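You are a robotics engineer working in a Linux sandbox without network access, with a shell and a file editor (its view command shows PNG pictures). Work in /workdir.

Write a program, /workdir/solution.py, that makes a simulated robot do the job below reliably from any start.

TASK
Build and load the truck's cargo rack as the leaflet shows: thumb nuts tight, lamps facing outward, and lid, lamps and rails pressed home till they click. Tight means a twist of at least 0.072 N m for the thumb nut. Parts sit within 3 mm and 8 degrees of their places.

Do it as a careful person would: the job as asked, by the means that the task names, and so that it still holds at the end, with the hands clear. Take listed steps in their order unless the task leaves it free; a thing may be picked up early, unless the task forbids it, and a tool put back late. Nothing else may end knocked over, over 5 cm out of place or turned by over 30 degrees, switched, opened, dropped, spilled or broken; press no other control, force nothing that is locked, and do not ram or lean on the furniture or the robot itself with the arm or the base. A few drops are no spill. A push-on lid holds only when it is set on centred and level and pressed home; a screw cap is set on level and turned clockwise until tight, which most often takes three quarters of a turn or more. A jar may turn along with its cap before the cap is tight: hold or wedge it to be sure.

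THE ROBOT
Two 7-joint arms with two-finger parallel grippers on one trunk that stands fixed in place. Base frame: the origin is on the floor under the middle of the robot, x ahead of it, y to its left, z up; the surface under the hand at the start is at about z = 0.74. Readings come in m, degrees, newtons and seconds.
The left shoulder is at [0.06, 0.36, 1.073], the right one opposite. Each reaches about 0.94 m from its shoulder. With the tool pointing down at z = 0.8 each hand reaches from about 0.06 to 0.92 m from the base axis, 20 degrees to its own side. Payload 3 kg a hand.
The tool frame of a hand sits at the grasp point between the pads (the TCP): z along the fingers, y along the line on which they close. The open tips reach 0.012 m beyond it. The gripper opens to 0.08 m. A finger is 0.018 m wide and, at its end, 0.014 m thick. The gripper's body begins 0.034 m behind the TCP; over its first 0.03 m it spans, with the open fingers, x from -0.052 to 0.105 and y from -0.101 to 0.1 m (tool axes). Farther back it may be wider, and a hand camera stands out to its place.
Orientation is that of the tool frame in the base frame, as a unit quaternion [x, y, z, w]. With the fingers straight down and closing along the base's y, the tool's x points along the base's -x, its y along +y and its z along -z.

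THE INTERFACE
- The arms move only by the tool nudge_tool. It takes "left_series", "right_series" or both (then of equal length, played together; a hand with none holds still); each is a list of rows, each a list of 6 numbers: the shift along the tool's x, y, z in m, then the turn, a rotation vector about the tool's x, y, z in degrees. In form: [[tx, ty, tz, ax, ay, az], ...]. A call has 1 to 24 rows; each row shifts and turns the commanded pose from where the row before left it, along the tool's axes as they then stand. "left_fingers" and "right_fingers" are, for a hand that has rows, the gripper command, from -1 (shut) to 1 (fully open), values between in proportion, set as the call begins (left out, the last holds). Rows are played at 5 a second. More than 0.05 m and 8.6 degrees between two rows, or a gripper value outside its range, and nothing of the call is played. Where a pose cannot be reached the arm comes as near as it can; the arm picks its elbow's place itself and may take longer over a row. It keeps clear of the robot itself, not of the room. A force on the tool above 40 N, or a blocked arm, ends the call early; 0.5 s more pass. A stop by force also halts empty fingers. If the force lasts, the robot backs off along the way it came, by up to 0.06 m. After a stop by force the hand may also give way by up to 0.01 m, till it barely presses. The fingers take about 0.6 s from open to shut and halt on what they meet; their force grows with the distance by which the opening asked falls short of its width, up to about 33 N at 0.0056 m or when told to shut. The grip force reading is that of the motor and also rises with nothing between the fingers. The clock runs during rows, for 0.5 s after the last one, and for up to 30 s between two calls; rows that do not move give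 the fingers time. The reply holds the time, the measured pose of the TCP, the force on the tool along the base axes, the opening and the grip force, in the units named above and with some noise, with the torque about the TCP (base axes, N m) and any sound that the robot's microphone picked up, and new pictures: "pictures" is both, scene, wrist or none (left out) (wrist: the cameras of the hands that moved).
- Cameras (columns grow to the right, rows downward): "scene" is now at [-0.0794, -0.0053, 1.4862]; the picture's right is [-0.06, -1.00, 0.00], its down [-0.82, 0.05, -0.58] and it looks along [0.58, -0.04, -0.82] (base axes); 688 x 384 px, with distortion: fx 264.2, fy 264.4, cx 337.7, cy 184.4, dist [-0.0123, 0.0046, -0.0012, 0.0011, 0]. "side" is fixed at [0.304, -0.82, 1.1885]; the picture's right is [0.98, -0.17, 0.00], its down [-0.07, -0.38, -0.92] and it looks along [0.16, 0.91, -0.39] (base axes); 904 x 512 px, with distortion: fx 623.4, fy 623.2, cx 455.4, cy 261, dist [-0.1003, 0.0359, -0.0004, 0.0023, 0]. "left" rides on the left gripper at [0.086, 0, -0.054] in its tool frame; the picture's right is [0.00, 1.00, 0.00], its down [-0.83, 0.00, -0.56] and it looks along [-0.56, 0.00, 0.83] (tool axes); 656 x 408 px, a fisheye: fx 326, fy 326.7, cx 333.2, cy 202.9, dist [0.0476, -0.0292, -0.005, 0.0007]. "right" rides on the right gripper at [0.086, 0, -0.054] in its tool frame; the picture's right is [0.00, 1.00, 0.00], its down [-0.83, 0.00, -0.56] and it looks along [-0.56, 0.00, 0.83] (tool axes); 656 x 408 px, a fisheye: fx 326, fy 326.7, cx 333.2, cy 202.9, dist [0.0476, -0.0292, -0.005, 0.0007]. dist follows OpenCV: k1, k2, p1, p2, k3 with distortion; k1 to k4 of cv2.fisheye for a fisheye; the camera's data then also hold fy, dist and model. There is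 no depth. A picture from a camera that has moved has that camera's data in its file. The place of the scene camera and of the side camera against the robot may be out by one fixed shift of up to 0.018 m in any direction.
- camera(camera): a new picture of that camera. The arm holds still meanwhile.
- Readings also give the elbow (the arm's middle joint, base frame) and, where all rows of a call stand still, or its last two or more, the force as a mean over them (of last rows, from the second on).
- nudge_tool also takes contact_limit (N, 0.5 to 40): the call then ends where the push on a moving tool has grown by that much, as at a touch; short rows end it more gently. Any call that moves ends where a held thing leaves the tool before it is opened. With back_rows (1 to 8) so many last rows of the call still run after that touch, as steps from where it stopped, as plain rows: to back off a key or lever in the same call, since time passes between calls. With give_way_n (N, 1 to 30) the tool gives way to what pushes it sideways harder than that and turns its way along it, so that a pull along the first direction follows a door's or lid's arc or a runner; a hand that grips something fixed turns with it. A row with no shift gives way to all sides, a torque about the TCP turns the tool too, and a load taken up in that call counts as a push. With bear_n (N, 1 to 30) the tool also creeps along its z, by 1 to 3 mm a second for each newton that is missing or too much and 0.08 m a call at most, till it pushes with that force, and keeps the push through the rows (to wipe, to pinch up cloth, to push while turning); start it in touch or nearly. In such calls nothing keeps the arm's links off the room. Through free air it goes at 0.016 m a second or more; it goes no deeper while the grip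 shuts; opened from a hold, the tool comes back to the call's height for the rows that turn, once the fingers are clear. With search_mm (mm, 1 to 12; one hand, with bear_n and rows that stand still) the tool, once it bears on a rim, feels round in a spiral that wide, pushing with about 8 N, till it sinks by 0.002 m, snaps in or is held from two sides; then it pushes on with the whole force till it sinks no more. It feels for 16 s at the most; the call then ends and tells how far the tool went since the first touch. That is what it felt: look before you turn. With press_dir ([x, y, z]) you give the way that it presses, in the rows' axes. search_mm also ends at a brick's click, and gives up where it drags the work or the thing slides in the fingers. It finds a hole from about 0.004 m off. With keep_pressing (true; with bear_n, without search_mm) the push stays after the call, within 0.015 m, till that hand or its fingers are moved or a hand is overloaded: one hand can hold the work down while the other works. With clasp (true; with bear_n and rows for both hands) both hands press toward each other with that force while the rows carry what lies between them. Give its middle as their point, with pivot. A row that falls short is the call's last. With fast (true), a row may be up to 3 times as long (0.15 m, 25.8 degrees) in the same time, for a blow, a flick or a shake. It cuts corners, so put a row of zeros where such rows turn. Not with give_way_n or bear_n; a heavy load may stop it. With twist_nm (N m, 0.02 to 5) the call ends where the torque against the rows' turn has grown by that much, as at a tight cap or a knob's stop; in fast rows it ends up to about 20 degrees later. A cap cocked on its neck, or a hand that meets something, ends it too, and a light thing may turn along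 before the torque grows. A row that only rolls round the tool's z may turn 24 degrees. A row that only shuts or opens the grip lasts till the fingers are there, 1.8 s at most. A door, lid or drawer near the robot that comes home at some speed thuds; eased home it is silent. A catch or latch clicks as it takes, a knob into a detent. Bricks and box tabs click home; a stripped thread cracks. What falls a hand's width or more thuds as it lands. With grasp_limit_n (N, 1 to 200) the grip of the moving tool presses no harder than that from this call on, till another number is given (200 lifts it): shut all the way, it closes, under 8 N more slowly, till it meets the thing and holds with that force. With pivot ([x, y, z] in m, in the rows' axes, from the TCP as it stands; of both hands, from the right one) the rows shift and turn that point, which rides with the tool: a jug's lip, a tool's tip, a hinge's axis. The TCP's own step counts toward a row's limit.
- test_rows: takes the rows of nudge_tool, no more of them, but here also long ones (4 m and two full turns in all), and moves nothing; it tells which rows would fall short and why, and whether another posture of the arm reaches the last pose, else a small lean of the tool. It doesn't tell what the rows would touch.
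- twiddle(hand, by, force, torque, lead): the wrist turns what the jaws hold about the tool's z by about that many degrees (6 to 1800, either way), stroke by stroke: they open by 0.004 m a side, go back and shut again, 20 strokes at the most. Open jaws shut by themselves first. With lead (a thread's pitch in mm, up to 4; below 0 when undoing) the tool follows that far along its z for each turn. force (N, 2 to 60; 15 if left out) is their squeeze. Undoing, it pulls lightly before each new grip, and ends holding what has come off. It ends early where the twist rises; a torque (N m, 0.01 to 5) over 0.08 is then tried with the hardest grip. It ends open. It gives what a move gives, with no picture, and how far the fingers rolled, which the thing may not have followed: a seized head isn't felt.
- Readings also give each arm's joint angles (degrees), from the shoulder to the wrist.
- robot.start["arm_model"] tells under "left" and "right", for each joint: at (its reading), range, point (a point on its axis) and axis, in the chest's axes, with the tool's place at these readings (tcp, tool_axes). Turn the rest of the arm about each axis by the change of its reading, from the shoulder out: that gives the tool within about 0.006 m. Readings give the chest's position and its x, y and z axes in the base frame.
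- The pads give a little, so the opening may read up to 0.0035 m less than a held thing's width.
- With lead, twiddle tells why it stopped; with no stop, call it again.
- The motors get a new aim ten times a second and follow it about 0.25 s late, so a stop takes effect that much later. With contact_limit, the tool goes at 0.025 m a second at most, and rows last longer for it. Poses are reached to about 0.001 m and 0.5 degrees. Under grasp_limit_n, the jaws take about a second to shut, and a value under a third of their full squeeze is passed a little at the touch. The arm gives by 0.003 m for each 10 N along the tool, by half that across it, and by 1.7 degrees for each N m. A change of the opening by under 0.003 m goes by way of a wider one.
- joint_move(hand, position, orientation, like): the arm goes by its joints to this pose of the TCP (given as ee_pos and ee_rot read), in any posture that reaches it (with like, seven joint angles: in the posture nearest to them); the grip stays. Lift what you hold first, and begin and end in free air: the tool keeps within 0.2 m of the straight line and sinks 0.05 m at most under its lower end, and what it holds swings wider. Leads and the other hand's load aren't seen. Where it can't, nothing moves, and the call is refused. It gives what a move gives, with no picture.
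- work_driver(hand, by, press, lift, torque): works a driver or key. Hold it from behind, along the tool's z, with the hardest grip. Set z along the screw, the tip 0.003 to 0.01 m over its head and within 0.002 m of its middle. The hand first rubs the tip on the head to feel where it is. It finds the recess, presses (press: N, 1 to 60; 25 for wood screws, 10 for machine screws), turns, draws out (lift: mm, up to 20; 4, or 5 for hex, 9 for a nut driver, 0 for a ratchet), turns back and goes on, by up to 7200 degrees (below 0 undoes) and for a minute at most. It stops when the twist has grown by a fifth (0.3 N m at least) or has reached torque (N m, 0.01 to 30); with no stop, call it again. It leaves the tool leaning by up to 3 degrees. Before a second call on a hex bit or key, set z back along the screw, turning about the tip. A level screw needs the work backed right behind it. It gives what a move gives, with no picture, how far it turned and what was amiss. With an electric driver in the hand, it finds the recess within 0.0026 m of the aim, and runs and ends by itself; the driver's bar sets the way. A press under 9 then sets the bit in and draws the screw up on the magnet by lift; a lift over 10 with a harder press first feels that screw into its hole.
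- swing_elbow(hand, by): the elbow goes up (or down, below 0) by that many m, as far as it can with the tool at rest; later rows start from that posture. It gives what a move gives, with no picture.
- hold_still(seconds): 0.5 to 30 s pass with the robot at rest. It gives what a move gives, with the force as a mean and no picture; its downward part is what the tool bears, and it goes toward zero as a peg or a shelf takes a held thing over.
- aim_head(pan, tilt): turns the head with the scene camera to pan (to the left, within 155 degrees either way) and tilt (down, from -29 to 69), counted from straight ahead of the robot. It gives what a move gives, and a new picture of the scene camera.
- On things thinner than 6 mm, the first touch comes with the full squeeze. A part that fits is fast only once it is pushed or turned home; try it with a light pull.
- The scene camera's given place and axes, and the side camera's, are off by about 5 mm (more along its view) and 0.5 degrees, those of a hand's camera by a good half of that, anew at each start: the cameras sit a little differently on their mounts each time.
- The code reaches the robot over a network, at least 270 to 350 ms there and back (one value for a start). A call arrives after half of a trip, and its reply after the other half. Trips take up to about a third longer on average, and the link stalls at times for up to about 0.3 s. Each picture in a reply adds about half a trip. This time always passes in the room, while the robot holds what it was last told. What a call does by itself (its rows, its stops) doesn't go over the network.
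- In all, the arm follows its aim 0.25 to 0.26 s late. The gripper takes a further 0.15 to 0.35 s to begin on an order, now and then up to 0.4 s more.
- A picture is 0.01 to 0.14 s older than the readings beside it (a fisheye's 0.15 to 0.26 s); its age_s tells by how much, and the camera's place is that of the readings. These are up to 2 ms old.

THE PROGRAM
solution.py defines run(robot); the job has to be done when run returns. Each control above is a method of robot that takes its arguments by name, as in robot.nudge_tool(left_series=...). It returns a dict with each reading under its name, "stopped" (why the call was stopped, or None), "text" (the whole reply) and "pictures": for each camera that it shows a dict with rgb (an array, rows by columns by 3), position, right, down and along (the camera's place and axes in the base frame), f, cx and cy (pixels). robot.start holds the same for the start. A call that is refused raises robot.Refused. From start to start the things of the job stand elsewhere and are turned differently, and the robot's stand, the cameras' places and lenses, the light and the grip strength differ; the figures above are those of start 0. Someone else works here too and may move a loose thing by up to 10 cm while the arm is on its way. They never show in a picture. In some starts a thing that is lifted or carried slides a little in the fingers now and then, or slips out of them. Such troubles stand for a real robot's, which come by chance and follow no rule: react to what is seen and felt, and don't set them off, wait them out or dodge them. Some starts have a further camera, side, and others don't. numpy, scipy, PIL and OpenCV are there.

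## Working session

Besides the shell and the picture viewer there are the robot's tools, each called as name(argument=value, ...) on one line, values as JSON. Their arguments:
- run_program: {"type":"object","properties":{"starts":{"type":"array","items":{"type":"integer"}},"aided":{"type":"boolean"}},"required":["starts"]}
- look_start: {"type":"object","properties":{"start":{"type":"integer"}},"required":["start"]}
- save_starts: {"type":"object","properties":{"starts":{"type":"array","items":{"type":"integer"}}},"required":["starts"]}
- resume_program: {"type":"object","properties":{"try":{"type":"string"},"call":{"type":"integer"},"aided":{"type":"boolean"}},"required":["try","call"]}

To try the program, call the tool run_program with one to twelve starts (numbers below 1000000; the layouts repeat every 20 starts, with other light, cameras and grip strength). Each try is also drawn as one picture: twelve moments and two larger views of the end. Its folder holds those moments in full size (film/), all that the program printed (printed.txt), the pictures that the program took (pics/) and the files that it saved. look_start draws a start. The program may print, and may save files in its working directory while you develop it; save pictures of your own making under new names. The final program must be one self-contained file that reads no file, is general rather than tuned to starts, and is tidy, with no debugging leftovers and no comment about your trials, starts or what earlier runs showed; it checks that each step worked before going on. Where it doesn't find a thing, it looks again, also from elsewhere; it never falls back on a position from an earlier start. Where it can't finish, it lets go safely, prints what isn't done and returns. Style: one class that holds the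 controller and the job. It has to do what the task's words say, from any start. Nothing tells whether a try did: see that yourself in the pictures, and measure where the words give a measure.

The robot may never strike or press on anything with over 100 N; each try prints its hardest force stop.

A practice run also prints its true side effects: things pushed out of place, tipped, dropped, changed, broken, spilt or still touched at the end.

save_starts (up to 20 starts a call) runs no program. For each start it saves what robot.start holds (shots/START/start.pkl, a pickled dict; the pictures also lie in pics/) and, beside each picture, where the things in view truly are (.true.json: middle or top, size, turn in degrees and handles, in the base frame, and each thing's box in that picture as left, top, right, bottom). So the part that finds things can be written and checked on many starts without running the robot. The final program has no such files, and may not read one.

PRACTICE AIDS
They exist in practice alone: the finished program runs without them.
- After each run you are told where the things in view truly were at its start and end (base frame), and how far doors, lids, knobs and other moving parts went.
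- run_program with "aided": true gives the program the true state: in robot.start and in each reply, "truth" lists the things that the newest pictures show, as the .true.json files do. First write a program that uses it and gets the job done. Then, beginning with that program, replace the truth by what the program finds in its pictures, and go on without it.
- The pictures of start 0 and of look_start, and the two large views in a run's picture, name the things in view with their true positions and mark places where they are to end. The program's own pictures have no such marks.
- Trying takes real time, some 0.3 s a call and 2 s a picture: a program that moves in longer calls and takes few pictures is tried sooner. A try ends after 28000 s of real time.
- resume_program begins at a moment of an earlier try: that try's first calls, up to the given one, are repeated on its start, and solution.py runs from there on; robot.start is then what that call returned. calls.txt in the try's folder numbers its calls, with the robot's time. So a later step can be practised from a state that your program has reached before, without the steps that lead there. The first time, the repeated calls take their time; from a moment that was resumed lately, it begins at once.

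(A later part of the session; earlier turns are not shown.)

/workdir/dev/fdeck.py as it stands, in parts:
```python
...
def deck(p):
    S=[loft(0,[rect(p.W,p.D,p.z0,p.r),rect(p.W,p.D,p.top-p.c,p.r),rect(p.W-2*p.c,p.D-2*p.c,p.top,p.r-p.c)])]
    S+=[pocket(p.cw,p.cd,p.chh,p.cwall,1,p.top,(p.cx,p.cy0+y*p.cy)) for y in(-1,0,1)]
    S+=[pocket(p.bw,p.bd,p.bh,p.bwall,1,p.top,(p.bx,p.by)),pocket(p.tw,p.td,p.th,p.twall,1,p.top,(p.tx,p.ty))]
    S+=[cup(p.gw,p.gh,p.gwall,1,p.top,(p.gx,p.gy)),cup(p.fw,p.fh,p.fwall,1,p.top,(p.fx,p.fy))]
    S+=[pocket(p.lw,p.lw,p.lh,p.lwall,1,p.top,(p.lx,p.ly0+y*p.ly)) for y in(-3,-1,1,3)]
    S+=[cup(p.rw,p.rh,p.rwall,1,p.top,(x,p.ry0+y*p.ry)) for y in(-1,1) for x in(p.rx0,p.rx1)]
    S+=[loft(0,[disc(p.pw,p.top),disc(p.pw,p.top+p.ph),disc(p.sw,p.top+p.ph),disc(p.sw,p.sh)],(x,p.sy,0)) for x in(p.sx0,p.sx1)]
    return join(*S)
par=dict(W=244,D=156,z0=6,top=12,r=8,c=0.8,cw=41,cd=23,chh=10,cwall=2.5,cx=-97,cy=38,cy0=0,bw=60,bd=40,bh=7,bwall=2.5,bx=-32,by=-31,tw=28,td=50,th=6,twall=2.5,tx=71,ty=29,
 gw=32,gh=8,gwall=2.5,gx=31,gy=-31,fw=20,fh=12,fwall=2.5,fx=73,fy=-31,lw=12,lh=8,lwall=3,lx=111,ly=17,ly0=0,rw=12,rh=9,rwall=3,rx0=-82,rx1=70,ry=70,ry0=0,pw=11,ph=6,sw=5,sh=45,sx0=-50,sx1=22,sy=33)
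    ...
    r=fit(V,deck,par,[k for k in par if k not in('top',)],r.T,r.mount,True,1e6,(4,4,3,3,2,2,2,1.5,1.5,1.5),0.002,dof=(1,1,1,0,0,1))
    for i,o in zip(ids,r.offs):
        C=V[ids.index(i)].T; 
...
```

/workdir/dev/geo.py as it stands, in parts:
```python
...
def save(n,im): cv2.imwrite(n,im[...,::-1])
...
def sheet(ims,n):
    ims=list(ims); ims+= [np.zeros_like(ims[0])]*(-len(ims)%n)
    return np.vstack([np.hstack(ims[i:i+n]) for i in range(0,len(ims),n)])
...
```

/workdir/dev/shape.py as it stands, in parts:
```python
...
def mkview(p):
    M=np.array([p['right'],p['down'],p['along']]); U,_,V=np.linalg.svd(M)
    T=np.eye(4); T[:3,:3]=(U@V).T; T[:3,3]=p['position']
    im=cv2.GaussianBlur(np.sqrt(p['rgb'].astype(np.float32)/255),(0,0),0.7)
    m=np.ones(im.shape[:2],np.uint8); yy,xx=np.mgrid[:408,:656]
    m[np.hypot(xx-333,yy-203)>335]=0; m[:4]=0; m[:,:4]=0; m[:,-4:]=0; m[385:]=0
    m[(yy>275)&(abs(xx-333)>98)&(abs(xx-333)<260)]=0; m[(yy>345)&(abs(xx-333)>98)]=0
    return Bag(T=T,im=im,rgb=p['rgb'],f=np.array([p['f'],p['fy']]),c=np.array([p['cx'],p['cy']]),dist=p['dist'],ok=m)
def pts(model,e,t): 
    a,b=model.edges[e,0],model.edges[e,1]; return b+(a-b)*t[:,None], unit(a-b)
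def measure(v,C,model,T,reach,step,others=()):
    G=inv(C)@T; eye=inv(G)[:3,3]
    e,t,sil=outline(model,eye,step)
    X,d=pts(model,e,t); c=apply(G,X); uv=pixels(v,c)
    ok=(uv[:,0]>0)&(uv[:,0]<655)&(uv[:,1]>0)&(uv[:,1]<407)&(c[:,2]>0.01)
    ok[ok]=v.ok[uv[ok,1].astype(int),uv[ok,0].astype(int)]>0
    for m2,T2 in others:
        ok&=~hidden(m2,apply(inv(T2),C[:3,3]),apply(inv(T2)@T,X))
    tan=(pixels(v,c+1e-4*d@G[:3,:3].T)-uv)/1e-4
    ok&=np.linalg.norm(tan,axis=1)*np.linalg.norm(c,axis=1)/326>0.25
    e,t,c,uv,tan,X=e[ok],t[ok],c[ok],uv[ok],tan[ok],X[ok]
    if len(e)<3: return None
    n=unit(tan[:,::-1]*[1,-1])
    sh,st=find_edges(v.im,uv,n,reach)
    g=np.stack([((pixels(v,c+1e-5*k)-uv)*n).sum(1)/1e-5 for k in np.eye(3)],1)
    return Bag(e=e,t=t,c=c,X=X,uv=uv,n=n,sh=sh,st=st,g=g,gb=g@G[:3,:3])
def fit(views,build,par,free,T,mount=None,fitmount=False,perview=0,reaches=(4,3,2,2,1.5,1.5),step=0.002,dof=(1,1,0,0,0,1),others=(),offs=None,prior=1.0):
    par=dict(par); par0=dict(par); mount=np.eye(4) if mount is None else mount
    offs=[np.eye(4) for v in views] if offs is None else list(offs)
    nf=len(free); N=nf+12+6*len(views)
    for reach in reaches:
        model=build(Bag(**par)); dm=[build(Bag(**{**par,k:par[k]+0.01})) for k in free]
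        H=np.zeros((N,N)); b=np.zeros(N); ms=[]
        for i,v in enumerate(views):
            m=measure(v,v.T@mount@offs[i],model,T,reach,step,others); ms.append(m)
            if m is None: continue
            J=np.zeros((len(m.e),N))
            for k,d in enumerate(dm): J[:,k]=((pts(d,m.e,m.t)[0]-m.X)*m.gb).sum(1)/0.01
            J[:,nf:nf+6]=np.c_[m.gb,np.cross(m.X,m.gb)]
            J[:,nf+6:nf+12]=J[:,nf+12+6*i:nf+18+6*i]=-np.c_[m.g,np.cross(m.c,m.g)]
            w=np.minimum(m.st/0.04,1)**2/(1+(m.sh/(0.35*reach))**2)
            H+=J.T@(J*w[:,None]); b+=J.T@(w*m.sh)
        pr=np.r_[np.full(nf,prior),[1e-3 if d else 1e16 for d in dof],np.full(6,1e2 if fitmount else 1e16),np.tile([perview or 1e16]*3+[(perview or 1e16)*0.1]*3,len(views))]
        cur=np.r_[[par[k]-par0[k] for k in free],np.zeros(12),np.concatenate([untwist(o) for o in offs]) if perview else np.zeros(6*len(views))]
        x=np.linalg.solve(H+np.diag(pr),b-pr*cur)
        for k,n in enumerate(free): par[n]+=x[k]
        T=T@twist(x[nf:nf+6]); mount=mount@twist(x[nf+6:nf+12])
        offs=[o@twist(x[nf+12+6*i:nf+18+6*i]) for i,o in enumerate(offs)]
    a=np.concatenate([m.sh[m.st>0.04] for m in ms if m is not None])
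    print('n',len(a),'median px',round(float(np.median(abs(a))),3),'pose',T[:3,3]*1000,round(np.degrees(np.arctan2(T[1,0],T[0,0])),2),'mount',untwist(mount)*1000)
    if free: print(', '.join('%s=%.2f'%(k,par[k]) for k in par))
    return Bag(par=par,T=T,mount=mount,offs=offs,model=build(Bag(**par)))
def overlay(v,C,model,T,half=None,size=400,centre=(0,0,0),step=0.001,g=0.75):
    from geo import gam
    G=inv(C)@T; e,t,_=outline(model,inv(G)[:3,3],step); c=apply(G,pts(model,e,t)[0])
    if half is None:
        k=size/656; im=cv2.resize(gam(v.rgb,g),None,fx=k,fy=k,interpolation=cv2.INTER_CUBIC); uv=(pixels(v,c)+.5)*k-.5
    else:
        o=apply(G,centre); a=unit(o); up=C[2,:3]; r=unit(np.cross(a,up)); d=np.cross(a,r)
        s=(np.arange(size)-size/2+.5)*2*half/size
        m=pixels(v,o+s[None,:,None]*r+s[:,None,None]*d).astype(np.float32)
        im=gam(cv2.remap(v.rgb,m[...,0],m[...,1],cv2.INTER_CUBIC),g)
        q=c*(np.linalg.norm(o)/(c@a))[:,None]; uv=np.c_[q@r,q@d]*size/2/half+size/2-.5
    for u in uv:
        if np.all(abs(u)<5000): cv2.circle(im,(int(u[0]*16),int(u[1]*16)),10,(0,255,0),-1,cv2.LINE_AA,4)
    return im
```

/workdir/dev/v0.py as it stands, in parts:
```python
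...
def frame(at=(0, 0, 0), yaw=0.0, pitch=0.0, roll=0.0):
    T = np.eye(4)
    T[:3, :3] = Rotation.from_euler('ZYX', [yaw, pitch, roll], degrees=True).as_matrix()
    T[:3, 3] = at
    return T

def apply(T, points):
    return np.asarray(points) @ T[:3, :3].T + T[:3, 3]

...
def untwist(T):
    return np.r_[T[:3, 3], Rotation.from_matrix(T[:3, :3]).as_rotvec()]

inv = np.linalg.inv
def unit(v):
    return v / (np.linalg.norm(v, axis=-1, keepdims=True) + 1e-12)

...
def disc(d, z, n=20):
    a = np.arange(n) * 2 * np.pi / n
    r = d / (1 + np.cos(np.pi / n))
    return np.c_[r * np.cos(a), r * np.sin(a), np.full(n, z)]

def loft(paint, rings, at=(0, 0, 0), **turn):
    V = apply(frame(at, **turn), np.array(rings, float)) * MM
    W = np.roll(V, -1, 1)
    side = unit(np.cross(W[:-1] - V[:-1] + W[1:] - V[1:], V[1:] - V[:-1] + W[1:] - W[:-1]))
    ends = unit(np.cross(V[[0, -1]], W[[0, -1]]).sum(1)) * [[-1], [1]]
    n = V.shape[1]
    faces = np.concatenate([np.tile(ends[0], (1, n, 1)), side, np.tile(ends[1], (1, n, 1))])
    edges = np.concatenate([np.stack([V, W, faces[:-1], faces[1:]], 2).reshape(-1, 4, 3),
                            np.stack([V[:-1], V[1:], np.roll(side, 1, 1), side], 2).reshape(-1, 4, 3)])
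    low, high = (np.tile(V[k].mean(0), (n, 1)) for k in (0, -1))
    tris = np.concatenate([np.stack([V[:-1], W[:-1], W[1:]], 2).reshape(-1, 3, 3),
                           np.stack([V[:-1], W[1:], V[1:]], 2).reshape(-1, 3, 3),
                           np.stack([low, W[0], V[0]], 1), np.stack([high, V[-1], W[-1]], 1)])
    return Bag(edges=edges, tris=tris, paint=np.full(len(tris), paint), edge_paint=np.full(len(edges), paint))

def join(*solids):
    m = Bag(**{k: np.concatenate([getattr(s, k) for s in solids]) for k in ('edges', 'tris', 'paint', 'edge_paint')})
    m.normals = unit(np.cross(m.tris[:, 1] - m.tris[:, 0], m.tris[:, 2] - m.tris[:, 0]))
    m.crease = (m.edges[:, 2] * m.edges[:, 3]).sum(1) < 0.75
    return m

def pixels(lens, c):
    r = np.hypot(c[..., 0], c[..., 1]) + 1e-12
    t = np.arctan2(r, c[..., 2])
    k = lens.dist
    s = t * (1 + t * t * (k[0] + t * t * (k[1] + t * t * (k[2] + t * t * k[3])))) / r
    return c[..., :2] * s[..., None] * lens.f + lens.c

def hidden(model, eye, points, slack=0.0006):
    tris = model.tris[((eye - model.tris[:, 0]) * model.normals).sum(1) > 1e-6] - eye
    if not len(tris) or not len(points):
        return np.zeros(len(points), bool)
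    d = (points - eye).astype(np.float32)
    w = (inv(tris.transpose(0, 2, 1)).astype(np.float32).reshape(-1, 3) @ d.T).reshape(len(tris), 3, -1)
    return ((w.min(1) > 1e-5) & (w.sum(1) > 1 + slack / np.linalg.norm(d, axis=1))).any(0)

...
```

run_program(starts=[0,1,2,3], aided=true)

```text
start 0: the program ran to its end; ended at 62 s after 22 calls; force stops 0; side effects: none; picture: runs/006_start0/film.png
truly, at the start (base frame, m): cargo rack deck middle [0.434, 0.036, 0.762], turned -91.0 degrees; sand ladder middle [0.343, 0.259, 0.752], turned -105.0 degrees; sand ladder middle [0.403, 0.243, 0.752], turned -105.0 degrees; red jerry can middle [0.497, 0.267, 0.764], turned 2.0 degrees; green jerry can middle [0.475, 0.199, 0.764], turned -18.0 degrees; blue jerry can middle [0.281, 0.058, 0.764], turned 45.0 degrees; model cool box middle [0.356, -0.293, 0.755], turned -180.0 degrees; model gas bottle middle [0.375, -0.207, 0.763], turned -154.0 degrees; model fire extinguisher middle [0.426, -0.194, 0.763], turned 55.0 degrees; model tool chest middle [0.627, -0.202, 0.751], turned -88.0 degrees; thumb nut middle [0.673, 0.268, 0.748], turned -54.0 degrees; thumb nut middle [0.557, 0.202, 0.748], turned -164.0 degrees; cool box lid middle [0.303, -0.107, 0.747], turned 70.0 degrees; model spot lamp middle [0.318, -0.215, 0.757], turned 44.0 degrees; model spot lamp middle [0.281, -0.008, 0.757], turned -33.0 degrees; model spot lamp middle [0.4, -0.152, 0.757], turned 2.0 degrees
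truly, at the end (base frame, m): cargo rack deck middle [0.434, 0.036, 0.762], turned -91.0 degrees; sand ladder middle [0.343, 0.259, 0.752], turned -105.0 degrees; sand ladder middle [0.403, 0.243, 0.752], turned -105.0 degrees; red jerry can middle [0.497, 0.267, 0.764], turned 2.0 degrees; green jerry can middle [0.475, 0.199, 0.764], turned -18.0 degrees; blue jerry can middle [0.281, 0.058, 0.764], turned 45.0 degrees; model cool box middle [0.356, -0.293, 0.755], turned -180.0 degrees; model gas bottle middle [0.375, -0.207, 0.763], turned -154.0 degrees; model fire extinguisher middle [0.426, -0.194, 0.763], turned 55.0 degrees; model tool chest middle [0.627, -0.202, 0.751], turned -88.0 degrees; thumb nut middle [0.673, 0.268, 0.748], turned -54.0 degrees; thumb nut middle [0.557, 0.202, 0.748], turned -164.0 degrees; cool box lid middle [0.303, -0.107, 0.747], turned 70.0 degrees; model spot lamp middle [0.318, -0.215, 0.757], turned 44.0 degrees; model spot lamp middle [0.281, -0.008, 0.757], turned -33.0 degrees; model spot lamp middle [0.4, -0.152, 0.757], turned 2.0 degrees
jump left [0.4  0.36 1.  ] 0 15 [  0. -22.  -0. 151.   0.  67.  -0.] 0.0 [0.4001, 0.3599, 0.9996] [1.7, -22.3, -1.7, 150.7, -0.6, 66.6, 0.5] 2.0
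jump right [ 0.4  -0.36  1.  ] 0 15 [  0. -22.   0. 151.   0.  67.   0.] 0.0 [0.4003, -0.3607, 1.0002] [1.7, -22.3, -1.7, 150.7, -0.7, 66.6, 0.5] 2.1
survey [(array([ 0.6,  0.4, -0.6]), [2.4, -29.8, 2.4, 156.9, 2.6, 67.9, 3.1]), (array([ 0.2, -1.1,  0.4]), [18.2, -14.7, 18.5, 143.1, 14.8, 64.0, 27.6])]
survey [(array([ 0.7, -0.4,  0.6]), [1.4, -1.3, 2.0, 128.7, 1.1, 67.6, 2.9]), (array([ 0.3, -0.7, -0.6]), [13.1, 8.7, 14.6, 116.6, 5.1, 68.3, 25.4])]
survey [(array([0.5, 0. , 1. ]), [1.3, 22.0, 1.6, 97.1, -0.2, 70.9, 2.8]), (array([ 0.5, -0.7,  1.1]), [13.2, 31.6, 11.0, 82.9, -2.1, 75.2, 24.0])]
survey [(array([ 0.3, -0.8,  0.4]), [15.8, 31.6, 7.8, 82.7, -0.3, 75.2, 22.8]), (array([0.1, 0.3, 1.3]), [-1.5, 22.0, 4.8, 97.3, -1.4, 70.8, 3.8])]
survey [(array([-0.5,  1.5, -0.6]), [16.5, 8.5, 11.0, 116.8, 5.7, 68.3, 25.0]), (array([0.2, 0.1, 0.3]), [-1.8, -1.5, 5.2, 128.9, 1.1, 67.4, 2.8])]
survey [(array([0.2, 0.2, 0.1]), [21.3, -14.3, 15.6, 143.1, 14.1, 63.7, 28.5]), (array([-0.2,  0.2,  0. ]), [-2.0, -30.3, 7.0, 157.1, 4.9, 68.0, 1.2])]
jump left [0.462 0.036 0.913] 0 15 [ 36.  13.  -0. 124.  11.  55.  29.] 0.0 [0.4615, 0.037, 0.9131] [36.0, 13.4, 0.3, 124.3, 10.8, 55.1, 29.2] 3.2
deck [(array([ 0.5, -0.4, -1.1]), [35.9, 18.0, 0.7, 124.7, 11.4, 50.1, 28.3])]
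deck [(array([ 0.1, -0.2, -0.2]), [47.7, 13.0, -6.9, 138.4, 3.4, 28.8, 83.0])]
deck [(array([-0. , -0.6,  0.2]), [34.4, 13.4, 6.3, 137.6, -3.5, 29.1, -1.4])]
deck [(array([-0. , -0.2,  0.2]), [27.3, 13.4, 13.5, 138.1, -6.8, 29.2, -63.8])]
jump right [0.462 0.036 0.913] 0 15 [ 42.  20.   0. 114.  12.  57.  35.] 0.0 [0.4621, 0.0351, 0.914] [40.9, 19.9, 1.1, 114.5, 11.2, 57.3, 34.9] 3.4
deck [(array([ 0.2,  0.3, -0.5]), [40.8, 24.1, 1.5, 115.1, 11.6, 52.6, 34.2])]
deck [(array([ 0.1, -0.5, -0.1]), [54.9, 19.1, -8.5, 128.7, 5.1, 32.3, 87.7])]
deck [(array([ 0.2, -0.3,  0. ]), [39.2, 19.7, 7.2, 127.7, -4.5, 32.8, 4.6])]
deck [(array([ 0.6, -0.1, -0.2]), [29.8, 20.2, 16.7, 127.9, -10.4, 33.2, -55.9])]

start 1: the program ran to its end; ended at 61 s after 22 calls; force stops 0; side effects: none; picture: runs/006_start1/film.png
truly, at the start (base frame, m): cargo rack deck middle [0.453, -0.006, 0.762], turned -92.0 degrees; sand ladder middle [0.287, 0.235, 0.752], turned -97.0 degrees; sand ladder middle [0.348, 0.227, 0.752], turned -97.0 degrees; red jerry can middle [0.533, 0.178, 0.764], turned -171.0 degrees; green jerry can middle [0.611, 0.148, 0.764], turned 92.0 degrees; blue jerry can middle [0.326, 0.108, 0.764], turned 13.0 degrees; model cool box middle [0.328, -0.199, 0.755], turned -85.0 degrees; model gas bottle middle [0.399, -0.228, 0.763], turned -64.0 degrees; model fire extinguisher middle [0.581, -0.179, 0.763], turned 28.0 degrees; model tool chest middle [0.315, -0.117, 0.751], turned -133.0 degrees; thumb nut middle [0.338, -0.059, 0.748], turned -143.0 degrees; thumb nut middle [0.539, 0.274, 0.748], turned 6.0 degrees; cool box lid middle [0.454, -0.284, 0.747], turned -94.0 degrees; model spot lamp middle [0.408, -0.167, 0.757], turned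 15.0 degrees; model spot lamp middle [0.551, -0.299, 0.757], turned 140.0 degrees; model spot lamp middle [0.595, -0.121, 0.757], turned 42.0 degrees
truly, at the end (base frame, m): cargo rack deck middle [0.453, -0.006, 0.762], turned -92.0 degrees; sand ladder middle [0.287, 0.235, 0.752], turned -97.0 degrees; sand ladder middle [0.348, 0.227, 0.752], turned -97.0 degrees; red jerry can middle [0.533, 0.178, 0.764], turned -171.0 degrees; green jerry can middle [0.611, 0.148, 0.764], turned 92.0 degrees; blue jerry can middle [0.326, 0.108, 0.764], turned 13.0 degrees; model cool box middle [0.328, -0.199, 0.755], turned -85.0 degrees; model gas bottle middle [0.399, -0.228, 0.763], turned -64.0 degrees; model fire extinguisher middle [0.581, -0.179, 0.763], turned 28.0 degrees; model tool chest middle [0.315, -0.117, 0.751], turned -133.0 degrees; thumb nut middle [0.338, -0.059, 0.748], turned -143.0 degrees; thumb nut middle [0.539, 0.274, 0.748], turned 6.0 degrees; cool box lid middle [0.454, -0.284, 0.747], turned -94.0 degrees; model spot lamp middle [0.408, -0.167, 0.757], turned 15.0 degrees; model spot lamp middle [0.551, -0.299, 0.757], turned 140.0 degrees; model spot lamp middle [0.595, -0.121, 0.757], turned 42.0 degrees
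jump left [0.4  0.36 1.  ] 0 15 [  0. -22.  -0. 151.  -0.  67.   0.] 0.0 [0.4001, 0.3605, 0.9997] [0.1, -22.3, -0.2, 150.7, 0.0, 66.5, -0.2] 2.0
jump right [ 0.4  -0.36  1.  ] 0 15 [  0. -22.  -0. 151.   0.  67.   0.] 0.0 [0.3998, -0.3603, 0.9999] [-1.5, -22.5, 1.4, 151.0, 0.4, 66.3, -0.5] 1.3
survey [(array([ 0.2,  0.5, -0.5]), [2.5, -29.9, 2.3, 157.0, 2.6, 67.9, 3.1]), (array([-0.1,  1.1, -1.9]), [15.2, -14.6, 21.8, 143.1, 15.5, 63.7, 27.2])]
survey [(array([0.6, 1.5, 1.3]), [1.4, -1.5, 1.8, 128.8, 1.0, 67.7, 2.6]), (array([-0.8, -1.2,  0.1]), [10.1, 8.6, 17.8, 117.0, 4.5, 68.1, 25.8])]
survey [(array([-0.2,  0.4,  0.9]), [1.4, 21.8, 1.5, 97.5, -0.1, 70.6, 2.7]), (array([ 0.9, -0.5,  0.7]), [10.9, 32.0, 13.9, 82.8, -3.4, 75.1, 24.3])]
survey [(array([-0.2, -0.7,  2. ]), [15.8, 31.4, 7.7, 82.8, -0.3, 75.2, 22.8]), (array([-0.3, -0.7,  0.2]), [-4.1, 22.0, 7.6, 97.5, -2.3, 70.6, 4.0])]
survey [(array([ 0.1, -0.5,  0.2]), [16.7, 8.6, 11.0, 116.6, 5.7, 68.2, 25.0]), (array([3. , 0.8, 0. ]), [-4.6, -1.0, 8.0, 128.4, 1.2, 67.5, 2.5])]
survey [(array([-0.3,  0.2,  0.8]), [21.4, -14.6, 15.5, 143.3, 14.1, 63.7, 28.3]), (array([2.6, 0.4, 0.2]), [-2.5, -29.7, 7.5, 156.6, 5.1, 68.0, 0.7])]
jump left [ 0.481 -0.006  0.913] 0 15 [ 39.  19.   0. 115.  11.  58.  32.] 0.0 [0.4806, -0.0057, 0.913] [37.0, 19.3, 1.7, 115.4, 10.0, 57.5, 32.2] 3.3
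deck [(array([0.8, 0.6, 0.3]), [36.8, 23.4, 1.9, 116.0, 10.3, 53.0, 31.4])]
deck [(array([ 0.4, -0.3, -0.7]), [50.1, 18.4, -7.4, 129.8, 4.8, 32.2, 84.0])]
deck [(array([0.9, 0.3, 0.2]), [34.9, 18.8, 7.8, 129.1, -4.5, 32.3, 1.0])]
deck [(array([ 0.1, -0.4, -0.4]), [26.0, 19.2, 16.8, 129.6, -10.6, 32.4, -58.9])]
jump right [ 0.481 -0.006  0.913] 0 15 [ 38.  18.  -0. 117.  11.  57.  31.] 0.0 [0.4805, -0.0068, 0.9129] [37.3, 18.2, 0.1, 117.1, 11.1, 57.2, 30.5] 3.2
deck [(array([ 0.5, -1.1, -0.7]), [37.2, 22.3, 0.4, 117.8, 11.4, 52.3, 29.8])]
deck [(array([ 0.7, -0.2,  0.1]), [50.5, 17.3, -8.7, 131.7, 5.1, 31.2, 83.0])]
deck [(array([ 0.5, -0.3, -0.3]), [35.4, 17.8, 6.3, 130.8, -3.8, 31.7, -0.3])]
deck [(array([ 0.3,  0.7, -0.6]), [24.6, 18.3, 17.2, 131.1, -10.5, 31.9, -59.9])]

start 2: the program ran to its end; ended at 58 s after 22 calls; force stops 0; side effects: none; picture: runs/006_start2/film.png
truly, at the start (base frame, m): cargo rack deck middle [0.599, 0.032, 0.762], turned -89.0 degrees; sand ladder middle [0.575, 0.236, 0.752], turned -85.0 degrees; sand ladder middle [0.636, 0.242, 0.752], turned -85.0 degrees; red jerry can middle [0.464, 0.089, 0.764], turned 81.0 degrees; green jerry can middle [0.542, 0.325, 0.764], turned 7.0 degrees; blue jerry can middle [0.481, 0.019, 0.764], turned 139.0 degrees; model cool box middle [0.497, -0.187, 0.755], turned -100.0 degrees; model gas bottle middle [0.497, -0.292, 0.763], turned -9.0 degrees; model fire extinguisher middle [0.738, -0.193, 0.763], turned -167.0 degrees; model tool chest middle [0.787, -0.256, 0.751], turned -11.0 degrees; thumb nut middle [0.509, 0.203, 0.748], turned 42.0 degrees; thumb nut middle [0.733, 0.258, 0.748], turned 77.0 degrees; cool box lid middle [0.47, -0.058, 0.747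], turned -145.0 degrees; model spot lamp middle [0.43, 0.012, 0.757], turned -157.0 degrees; model spot lamp middle [0.753, -0.102, 0.757], turned -77.0 degrees; model spot lamp middle [0.736, -0.29, 0.757], turned 117.0 degrees
truly, at the end (base frame, m): cargo rack deck middle [0.599, 0.032, 0.762], turned -89.0 degrees; sand ladder middle [0.575, 0.236, 0.752], turned -85.0 degrees; sand ladder middle [0.636, 0.242, 0.752], turned -85.0 degrees; red jerry can middle [0.464, 0.089, 0.764], turned 81.0 degrees; green jerry can middle [0.542, 0.325, 0.764], turned 7.0 degrees; blue jerry can middle [0.481, 0.019, 0.764], turned 139.0 degrees; model cool box middle [0.497, -0.187, 0.755], turned -100.0 degrees; model gas bottle middle [0.497, -0.292, 0.763], turned -9.0 degrees; model fire extinguisher middle [0.738, -0.193, 0.763], turned -167.0 degrees; model tool chest middle [0.787, -0.256, 0.751], turned -11.0 degrees; thumb nut middle [0.509, 0.203, 0.748], turned 42.0 degrees; thumb nut middle [0.733, 0.258, 0.748], turned 77.0 degrees; cool box lid middle [0.47, -0.058, 0.747], turned -145.0 degrees; model spot lamp middle [0.43, 0.012, 0.757], turned -157.0 degrees; model spot lamp middle [0.753, -0.102, 0.757], turned -77.0 degrees; model spot lamp middle [0.736, -0.29, 0.757], turned 117.0 degrees
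jump left [0.4  0.36 1.  ] 0 15 [ -0. -22.   0. 151.  -0.  67.  -0.] 0.0 [0.4001, 0.3602, 1.0001] [0.3, -22.4, -0.3, 150.9, -0.2, 66.3, 0.2] 1.3
jump right [ 0.4  -0.36  1.  ] 0 15 [ -0. -22.  -0. 151.   0.  67.  -0.] 0.0 [0.4, -0.3604, 1.0] [0.3, -22.6, -0.3, 151.0, -0.3, 66.2, 0.2] 1.3
survey [(array([-0.2,  1.8,  0.9]), [2.6, -30.2, 2.1, 157.0, 2.3, 68.0, 3.3]), (array([-1.1, -0.4, -0.3]), [16.9, -14.8, 19.9, 143.2, 15.4, 64.2, 27.3])]
survey [(array([-0.8,  2.1, -1.1]), [1.5, -1.6, 1.6, 129.3, 0.9, 67.2, 2.8]), (array([ 0.7, -2.5,  0.2]), [11.7, 8.8, 15.8, 116.5, 5.0, 68.5, 25.3])]
survey [(array([ 1. , -0.3,  0.1]), [1.5, 22.3, 1.4, 96.7, -0.2, 71.2, 3.0]), (array([ 0.2,  1.1, -1.3]), [12.4, 32.0, 12.3, 82.8, -2.7, 75.1, 24.2])]
survey [(array([-0.8,  0.8,  0.3]), [15.9, 31.5, 7.6, 82.8, -0.2, 75.5, 22.8]), (array([ 0.6, -0.7,  3.6]), [-2.6, 22.0, 5.9, 96.9, -1.8, 71.3, 3.8])]
survey [(array([0.5, 0.6, 2.4]), [16.8, 8.5, 10.8, 116.3, 5.6, 68.7, 25.1]), (array([-1.8, -1.1,  1.2]), [-3.0, -1.8, 6.3, 129.1, 1.0, 67.7, 2.6])]
survey [(array([-2.9,  2. ,  1.7]), [21.6, -15.2, 15.3, 143.7, 14.1, 64.0, 28.5]), (array([0.8, 0.5, 2.1]), [-1.0, -30.0, 6.1, 156.5, 4.2, 68.5, 1.6])]
jump left [0.627 0.032 0.913] 0 15 [28. 36. -0. 88.  8. 69. 25.] 0.0 [0.6265, 0.0312, 0.9132] [27.9, 35.8, 0.4, 88.3, 7.1, 69.2, 24.8] 3.1
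deck [(array([ 0.4,  0.8, -0.4]), [27.8, 39.0, 0.6, 89.2, 7.2, 65.0, 24.2])]
deck [(array([0.3, 0.6, 0.1]), [40.4, 31.0, -10.0, 108.8, 7.6, 40.9, 71.0])]
deck [(array([ 0.7, -0.9,  0.6]), [25.0, 31.2, 6.9, 107.9, -5.8, 41.1, -9.6])]
deck [(array([-0.4,  0.5, -0.3]), [13.6, 32.1, 19.2, 108.8, -15.5, 41.6, -68.3])]
jump right [0.627 0.032 0.913] 0 15 [33. 42.  0. 77.  8. 73. 29.] 0.0 [0.6266, 0.0323, 0.9137] [32.3, 42.3, 0.4, 77.3, 8.3, 73.4, 29.2] 3.5
deck [(array([-1.9, -0.5, -0.5]), [32.2, 44.9, 0.6, 79.0, 8.4, 69.1, 28.7])]
deck [(array([ 0.5,  0.1, -0.3]), [45.1, 36.3, -10.6, 99.6, 9.0, 44.9, 75.2])]
deck [(array([-0.2,  0.9, -0.1]), [30.3, 36.5, 6.6, 98.8, -5.4, 45.1, -5.5])]
deck [(array([ 0.2, -0.9,  0.1]), [21.0, 37.1, 17.2, 99.5, -14.9, 45.4, -64.4])]

start 3: the program ran to its end; ended at 60 s after 22 calls; force stops 0; side effects: none; picture: runs/006_start3/film.png
truly, at the start (base frame, m): cargo rack deck middle [0.451, 0.093, 0.762], turned -90.0 degrees; sand ladder middle [0.371, 0.387, 0.752], turned -95.0 degrees; sand ladder middle [0.433, 0.382, 0.752], turned -95.0 degrees; red jerry can middle [0.595, 0.252, 0.764], turned -177.0 degrees; green jerry can middle [0.562, 0.373, 0.764], turned 6.0 degrees; blue jerry can middle [0.485, 0.32, 0.764], turned -73.0 degrees; model cool box middle [0.335, 0.168, 0.755], turned -98.0 degrees; model gas bottle middle [0.324, -0.201, 0.763], turned 108.0 degrees; model fire extinguisher middle [0.323, 0.252, 0.763], turned 164.0 degrees; model tool chest middle [0.464, -0.188, 0.751], turned 2.0 degrees; thumb nut middle [0.536, 0.265, 0.748], turned 111.0 degrees; thumb nut middle [0.272, 0.223, 0.748], turned 23.0 degrees; cool box lid middle [0.307, 0.062, 0.747], turned 9.0 degrees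; model spot lamp middle [0.329, -0.064, 0.757], turned -67.0 degrees; model spot lamp middle [0.575, -0.176, 0.757], turned 2.0 degrees; model spot lamp middle [0.399, -0.148, 0.757], turned -93.0 degrees
truly, at the end (base frame, m): cargo rack deck middle [0.451, 0.093, 0.762], turned -90.0 degrees; sand ladder middle [0.371, 0.387, 0.752], turned -95.0 degrees; sand ladder middle [0.433, 0.382, 0.752], turned -95.0 degrees; red jerry can middle [0.595, 0.252, 0.764], turned -177.0 degrees; green jerry can middle [0.562, 0.373, 0.764], turned 6.0 degrees; blue jerry can middle [0.485, 0.32, 0.764], turned -73.0 degrees; model cool box middle [0.335, 0.168, 0.755], turned -98.0 degrees; model gas bottle middle [0.324, -0.201, 0.763], turned 108.0 degrees; model fire extinguisher middle [0.323, 0.252, 0.763], turned 164.0 degrees; model tool chest middle [0.464, -0.188, 0.751], turned 2.0 degrees; thumb nut middle [0.536, 0.265, 0.748], turned 111.0 degrees; thumb nut middle [0.272, 0.223, 0.748], turned 23.0 degrees; cool box lid middle [0.307, 0.062, 0.747], turned 9.0 degrees; model spot lamp middle [0.329, -0.064, 0.757], turned -67.0 degrees; model spot lamp middle [0.575, -0.176, 0.757], turned 2.0 degrees; model spot lamp middle [0.399, -0.148, 0.757], turned -93.0 degrees
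jump left [0.4  0.36 1.  ] 0 15 [  0. -22.  -0. 151.   0.  67.   0.] 0.0 [0.4003, 0.36, 1.0004] [0.4, -22.2, -0.3, 150.6, -0.2, 66.8, 0.3] 1.3
jump right [ 0.4  -0.36  1.  ] 0 15 [ -0. -22.   0. 151.   0.  67.  -0.] 0.0 [0.4001, -0.3601, 0.9994] [0.2, -22.3, -0.2, 150.8, -0.1, 66.5, 0.0] 1.3
survey [(array([ 0.1, -0.2, -0.3]), [2.8, -29.8, 2.2, 156.9, 2.4, 68.1, 3.5]), (array([-0.5,  1.2, -1.3]), [16.8, -14.5, 20.2, 143.0, 15.3, 63.9, 27.5])]
survey [(array([-2.3,  0.2,  0.1]), [1.7, -1.7, 1.7, 129.2, 0.9, 67.7, 3.0]), (array([ 1.3, -0.4,  0.3]), [11.7, 9.0, 16.1, 116.3, 4.8, 68.5, 25.5])]
survey [(array([-1.3, -0.3, -1.3]), [1.5, 21.9, 1.4, 97.6, 0.1, 70.6, 2.7]), (array([1.7, 1.4, 0.5]), [12.2, 32.4, 12.5, 82.0, -2.6, 75.7, 24.0])]
survey [(array([-1.4, -1. ,  0.7]), [15.9, 31.3, 7.6, 83.0, 0.0, 75.2, 22.7]), (array([ 0.4, -0.5,  1.2]), [-2.7, 22.2, 6.1, 97.0, -1.8, 71.1, 4.0])]
survey [(array([-1. ,  2.3,  0.5]), [16.8, 8.4, 10.7, 116.8, 5.7, 68.6, 25.0]), (array([-1.2,  0. , -0.7]), [-3.1, -1.6, 6.5, 129.3, 1.1, 67.2, 2.9])]
survey [(array([-0.4,  0.2, -0.9]), [21.6, -14.3, 15.4, 143.2, 14.0, 63.7, 28.6]), (array([-0.1,  0.6,  0.4]), [-1.2, -30.3, 6.3, 157.0, 4.5, 68.0, 1.7])]
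jump left [0.479 0.093 0.913] 0 15 [ 30.  11.   0. 128.   9.  55.  24.] 0.0 [0.4785, 0.0937, 0.9129] [27.2, 11.0, 3.2, 127.7, 8.5, 54.7, 24.5] 3.1
deck [(array([-1. , -0.5, -0.1]), [30.9, 15.5, -0.3, 128.3, 10.1, 49.6, 23.0])]
deck [(array([ 1.2, -1.1,  0. ]), [40.8, 10.5, -6.6, 142.2, 2.7, 27.4, 77.0])]
deck [(array([-0.1,  0. ,  0.2]), [29.0, 10.7, 5.2, 141.8, -2.4, 27.7, -8.6])]
deck [(array([ 0.8, -0.6,  0.4]), [20.2, 10.7, 14.0, 142.3, -5.9, 27.3, -70.7])]
jump right [0.479 0.093 0.913] 0 15 [ 45.  28.  -0. 102.  12.  62.  38.] 0.0 [0.4788, 0.0921, 0.9132] [43.8, 27.8, 0.8, 102.1, 11.5, 61.3, 37.8] 3.5
deck [(array([1.3, 1.4, 0.6]), [43.7, 31.7, 1.2, 102.2, 11.8, 57.3, 37.2])]
deck [(array([-0.1,  0.4,  0.3]), [58.9, 26.3, -10.2, 116.8, 7.5, 37.4, 88.8])]
deck [(array([ 0.6, -0. , -0.2]), [42.8, 26.7, 6.5, 115.7, -5.1, 37.9, 7.5])]
deck [(array([0.5, 0.1, 0.1]), [32.9, 27.4, 16.9, 115.9, -12.4, 38.4, -52.0])]
```

```bash
cd /workdir; ls -la --time-style=full-iso runs/*/log.pkl; cat runs/00*_start2/printed.txt | cut -c1-200
```

```text
-rw-r--r-- 1 agent agent 50748740 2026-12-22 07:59:59.502769447 +0000 runs/004_start0/log.pkl
-rw-r--r-- 1 agent agent 35441356 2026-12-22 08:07:46.078791752 +0000 runs/005_start0/log.pkl
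-rw-r--r-- 1 agent agent 16137012 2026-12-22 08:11:00.946801068 +0000 runs/006_start0/log.pkl
-rw-r--r-- 1 agent agent 16137010 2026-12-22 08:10:59.082800979 +0000 runs/006_start1/log.pkl
-rw-r--r-- 1 agent agent 16137066 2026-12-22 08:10:54.814800775 +0000 runs/006_start2/log.pkl
-rw-r--r-- 1 agent agent 16137072 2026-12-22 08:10:58.890800969 +0000 runs/006_start3/log.pkl
jump left [0.4  0.36 1.  ] 0 15 [ -0. -22.   0. 151.  -0.  67.  -0.] 0.0 [0.4001, 0.3602, 1.0001] [0.3, -22.4, -0.3, 150.9, -0.2, 66.3, 0.2] 1.3
jump right [ 0.4  -0.36  1.  ] 0 15 [ -0. -22.  -0. 151.   0.  67.  -0.] 0.0 [0.4, -0.3604, 1.0] [0.3, -22.6, -0.3, 151.0, -0.3, 66.2, 0.2] 1.3
survey [(array([-0.2,  1.8,  0.9]), [2.6, -30.2, 2.1, 157.0, 2.3, 68.0, 3.3]), (array([-1.1, -0.4, -0.3]), [16.9, -14.8, 19.9, 143.2, 15.4, 64.2, 27.3])]
survey [(array([-0.8,  2.1, -1.1]), [1.5, -1.6, 1.6, 129.3, 0.9, 67.2, 2.8]), (array([ 0.7, -2.5,  0.2]), [11.7, 8.8, 15.8, 116.5, 5.0, 68.5, 25.3])]
survey [(array([ 1. , -0.3,  0.1]), [1.5, 22.3, 1.4, 96.7, -0.2, 71.2, 3.0]), (array([ 0.2,  1.1, -1.3]), [12.4, 32.0, 12.3, 82.8, -2.7, 75.1, 24.2])]
survey [(array([-0.8,  0.8,  0.3]), [15.9, 31.5, 7.6, 82.8, -0.2, 75.5, 22.8]), (array([ 0.6, -0.7,  3.6]), [-2.6, 22.0, 5.9, 96.9, -1.8, 71.3, 3.8])]
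survey [(array([0.5, 0.6, 2.4]), [16.8, 8.5, 10.8, 116.3, 5.6, 68.7, 25.1]), (array([-1.8, -1.1,  1.2]), [-3.0, -1.8, 6.3, 129.1, 1.0, 67.7, 2.6])]
survey [(array([-2.9,  2. ,  1.7]), [21.6, -15.2, 15.3, 143.7, 14.1, 64.0, 28.5]), (array([0.8, 0.5, 2.1]), [-1.0, -30.0, 6.1, 156.5, 4.2, 68.5, 1.6])]
jump left [0.627 0.032 0.913] 0 15 [28. 36. -0. 88.  8. 69. 25.] 0.0 [0.6265, 0.0312, 0.9132] [27.9, 35.8, 0.4, 88.3, 7.1, 69.2, 24.8] 3.1
deck [(array([ 0.4,  0.8, -0.4]), [27.8, 39.0, 0.6, 89.2, 7.2, 65.0, 24.2])]
deck [(array([0.3, 0.6, 0.1]), [40.4, 31.0, -10.0, 108.8, 7.6, 40.9, 71.0])]
deck [(array([ 0.7, -0.9,  0.6]), [25.0, 31.2, 6.9, 107.9, -5.8, 41.1, -9.6])]
deck [(array([-0.4,  0.5, -0.3]), [13.6, 32.1, 19.2, 108.8, -15.5, 41.6, -68.3])]
jump right [0.627 0.032 0.913] 0 15 [33. 42.  0. 77.  8. 73. 29.] 0.0 [0.6266, 0.0323, 0.9137] [32.3, 42.3, 0.4, 77.3, 8.3, 73.4, 29.2] 3.5
deck [(array([-1.9, -0.5, -0.5]), [32.2, 44.9, 0.6, 79.0, 8.4, 69.1, 28.7])]
deck [(array([ 0.5,  0.1, -0.3]), [45.1, 36.3, -10.6, 99.6, 9.0, 44.9, 75.2])]
deck [(array([-0.2,  0.9, -0.1]), [30.3, 36.5, 6.6, 98.8, -5.4, 45.1, -5.5])]
deck [(array([ 0.2, -0.9,  0.1]), [21.0, 37.1, 17.2, 99.5, -14.9, 45.4, -64.4])]
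```

```bash
cd /workdir
cd dev; python3 - <<'EOF'
s=open('v0.py').read()
i=s.index('def hidden(')
s=s[:i]+'''def cast(model, eye, rays):
    """First face that each unit ray from the eye meets (-1 for none), and how far off."""
    front = np.flatnonzero(((eye - model.tris[:, 0]) * model.normals).sum(1) > 1e-6)
    face, depth = np.full(len(rays), -1), np.full(len(rays), np.inf)
    if not len(front) or not len(rays):
        return face, depth
    tris = model.tris[front] - eye
    corners = unit(tris)
    middle = unit(corners.sum(1))
    spread = (corners * middle[:, None]).sum(2).min(1) - 1e-6
    t, r = np.nonzero(middle.astype(np.float32) @ rays.T.astype(np.float32) > spread[:, None].astype(np.float32))
    w = np.einsum('nij,ni->nj', inv(tris)[t], rays[r])
    inside = w.min(1) > -1e-9
    t, r, far = t[inside], r[inside], 1 / w[inside].sum(1)
    order = np.argsort(-far)
    face[r[order]], depth[r[order]] = front[t[order]], far[order]
    return face, depth

def hidden(model, eye, points, slack=0.0008):
    return cast(model, eye, unit(points - eye))[1] < np.linalg.norm(points - eye, axis=1) - slack

def looks(model, face, behind):
    shade = 0.72 + 0.28 * model.up[face]
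    return np.where(face[:, None] < 0, behind, COLOURS[model.paint[face]] * shade[:, None])

def outline(model, eye, step):
    a, b, n1, n2 = model.edges.transpose(1, 0, 2)
    f1, f2 = (((eye - a) * n).sum(1) > 0 for n in (n1, n2))
    use = np.flatnonzero((f1 != f2) | (f1 & model.crease))
    length = np.linalg.norm(b - a, axis=1)
    run = np.cumsum(length[use])
    s = np.arange(step / 2, run[-1], step)
    k = np.searchsorted(run, s)
    e = use[k]
    t = (run[k] - s) / length[e]
    return e, t

def sample(image, uv):
    uv = uv.astype(np.float32)
    return cv2.remap(image, uv[..., 0], uv[..., 1], cv2.INTER_LINEAR, borderMode=cv2.BORDER_REPLICATE)

def find_edges(image, uv, normal, change, reach):
    s = np.arange(-reach - 1.5, reach + 1.51, 0.5)
    line = (sample(image, uv[:, None] + s[None, :, None] * normal[:, None]) * unit(change)[:, None]).sum(2)
    slope = line[:, 2:] - line[:, :-2]
    s = s[2:-2]
    left, mid, right = slope[:, :-2], slope[:, 1:-1], slope[:, 2:]
    merit = np.where((mid >= left) & (mid > right), mid, 0) * np.exp(-(s / reach) ** 2)
    k = merit.argmax(1)
    i = np.arange(len(k))
    l, m, r = left[i, k], mid[i, k], right[i, k]
    shift = s[k] + np.clip(0.25 * (l - r) / (l - 2 * m + r - 1e-9), -0.25, 0.25)
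    return shift, np.where(merit[i, k] > 0, m, 0)
PAINTS=dict(wood=(1,1,1),grey=(.55,.68,.95),black=(.3,.36,.48),steel=(1.1,1.3,1.6),orange=(1.3,.95,.6),brass=(1.1,1.0,.42),red=(1,.3,.38),green=(.3,.7,.5),blue=(.3,.55,1.3),
 teal=(.2,.75,1.05),white=(1.3,1.55,1.95),yellow=(1.2,1.25,.35),tan=(1.08,1.17,1.25),finger=(1,1.2,1.55),pine=(1.1,1.05,.95))
try: exec(open('/workdir/dev/paints.py').read())
except FileNotFoundError: pass
COLOURS=np.array(list(PAINTS.values()),float)
'''
s=s.replace("paint=np.full(len(tris), paint), edge_paint=np.full(len(edges), paint))","paint=np.full(len(tris), list(PAINTS).index(paint)))").replace(", 'edge_paint'","")
s=s.replace("    m.crease","    m.up = m.normals[:, 2]\n    m.crease")
open('v0.py','w').write(s)
s=open('shape.py').read()
s=s.replace("im=cv2.GaussianBlur(np.sqrt(p['rgb'].astype(np.float32)/255),(0,0),0.7)","""f=p['rgb'].astype(np.float32)+4; sm=f[10:275:3,60:600:3].reshape(-1,3); L=np.log(sm)
    a,b=L[:,0]-L[:,1],L[:,1]-L[:,2]; w=(a>0.05)&(a<0.35)&(b>0.1)&(b<0.5)
    wood=np.median(sm[w],0)
    im=cv2.GaussianBlur(f/wood,(0,0),0.7)""")
i=s.index('def measure');j=s.index('def fit')
s=s[:i]+'''def measure(v,C,model,T,reach,step,others=()):
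    G=inv(C)@T; eye=inv(G)[:3,3]
    e,t=outline(model,eye,step)
    X,d=pts(model,e,t); c=apply(G,X); uv=pixels(v,c)
    ok=(uv[:,0]>0)&(uv[:,0]<655)&(uv[:,1]>0)&(uv[:,1]<407)&(c[:,2]>0.01)
    ok[ok]=v.ok[uv[ok,1].astype(int),uv[ok,0].astype(int)]>0
    side=np.cross(unit(X-eye),d); ok&=np.linalg.norm(side,axis=1)>0.25; side=unit(side)
    ok[ok]=~hidden(model,eye,X[ok])
    for m2,T2 in others:
        ok[ok]=~hidden(m2,apply(inv(T2),C[:3,3]),apply(inv(T2)@T,X[ok]))
    e,t,c,uv,X,d,side=[a[ok] for a in(e,t,c,uv,X,d,side)]
    if len(e)<3: return None
    r=unit(X-eye)
    f0,f1=[cast(model,eye,unit(r+k*side*0.8/326))[0] for k in(-1,1)]
    change=looks(model,f1,1.0)-looks(model,f0,1.0)
    ok=np.linalg.norm(change,axis=1)>0.1
    e,t,c,uv,X,d,side,change,out=[a[ok] for a in(e,t,c,uv,X,d,side,change,(f0<0)|(f1<0))]
    if len(e)<3: return None
    tan=pixels(v,c+1e-4*d@G[:3,:3].T)-uv
    n=unit(tan[:,::-1]*[1,-1]); n*=np.sign(((pixels(v,c+1e-4*side@G[:3,:3].T)-uv)*n).sum(1))[:,None]
    sh,st=find_edges(v.im,uv,n,change,reach)
    g=np.stack([((pixels(v,c+1e-5*k)-uv)*n).sum(1)/1e-5 for k in np.eye(3)],1)
    return Bag(e=e,t=t,c=c,X=X,uv=uv,n=n,sh=sh,st=st,g=g,gb=g@G[:3,:3],out=out)
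'''+s[j:]
s=s.replace("e,t,_=outline(model,inv(G)[:3,3],step); c=apply(G,pts(model,e,t)[0])","e,t=outline(model,inv(G)[:3,3],step); X=pts(model,e,t)[0]; c=apply(G,X[~hidden(model,inv(G)[:3,3],X)])")
s=s.replace("m.st/0.04,1)**2","m.st/0.08,1)**2").replace("m.st>0.04","m.st>0.06")
open('shape.py','w').write(s)
s=open('fdeck.py').read()
s=s.replace("loft(0,[disc(p.pw,p.top),disc(p.pw,p.top+p.ph),disc(p.sw,p.top+p.ph),disc(p.sw,p.sh)],(x,p.sy,0)) for x in(p.sx0,p.sx1)]","loft(0,[disc(p.pw,p.top),disc(p.pw,p.top+p.ph)],(x,p.sy,0)) for x in(p.sx0,p.sx1)]+[loft('steel',[disc(p.sw,p.top+p.ph),disc(p.sw,p.sh-1),disc(p.sw-1.5,p.sh)],(x,p.sy,0)) for x in(p.sx0,p.sx1)]")
s=s.replace("loft(0,","loft('grey',").replace("z0=6,top=12","z0=8,top=13")
s=s[:s.index("    for i,o in zip")]+'''    O=np.array([untwist(o) for o in r.offs])*1000; print(O.std(0))
    pickle.dump(r,open('deckfit.pkl','wb'))
    save('../v/a.png',sheet([overlay(V[k],V[k].T@r.mount@r.offs[k],r.model,r.T,half=0.035,size=480,centre=np.array(c)/1000,step=0.001) for k,c in ((1,(-97,20,15)),(3,(50,-30,15)),(7,(95,20,15)),(15,(-70,30,20)),(22,(50,-40,15)),(23,(100,-40,15)),(4,(-35,-30,15)),(16,(-80,60,15)))],4))
'''
open('fdeck.py','w').write(s)
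EOF
time python3 fdeck.py
```

```text
n 19072 median px 0.859 pose [434.24  35.97 740.  ] -91.12 mount [ 0.33 -1.61  0.17  1.37  2.41 -0.41]
n 28500 median px 0.319 pose [434.07  36.23 741.12] -91.15 mount [ 0.49 -1.33 -1.01  0.49  1.93  0.11]
W=244.33, D=156.13, z0=6.94, top=13.00, r=9.11, c=0.08, cw=40.85, cd=22.81, chh=10.15, cwall=2.02, cx=-96.23, cy=38.11, cy0=0.07, bw=59.39, bd=39.19, bh=5.50, bwall=2.26, bx=-32.18, by=-31.24, tw=27.21, td=49.34, th=5.67, twall=2.48, tx=70.05, ty=28.03, gw=31.56, gh=8.04, gwall=3.08, gx=30.07, gy=-32.94, fw=19.63, fh=11.32, fwall=3.33, fx=72.13, fy=-33.02, lw=12.60, lh=9.53, lwall=2.67, lx=110.20, ly=17.01, ly0=-0.00, rw=11.92, rh=9.48, rwall=2.89, rx0=-81.16, rx1=69.14, ry=70.16, ry0=0.04, pw=11.76, ph=7.82, sw=4.74, sh=44.18, sx0=-50.10, sx1=22.04, sy=33.16
[0.31 0.23 0.33 1.63 1.62 0.78]
real	0m17.375s
user	0m31.498s
sys	0m0.324s
```

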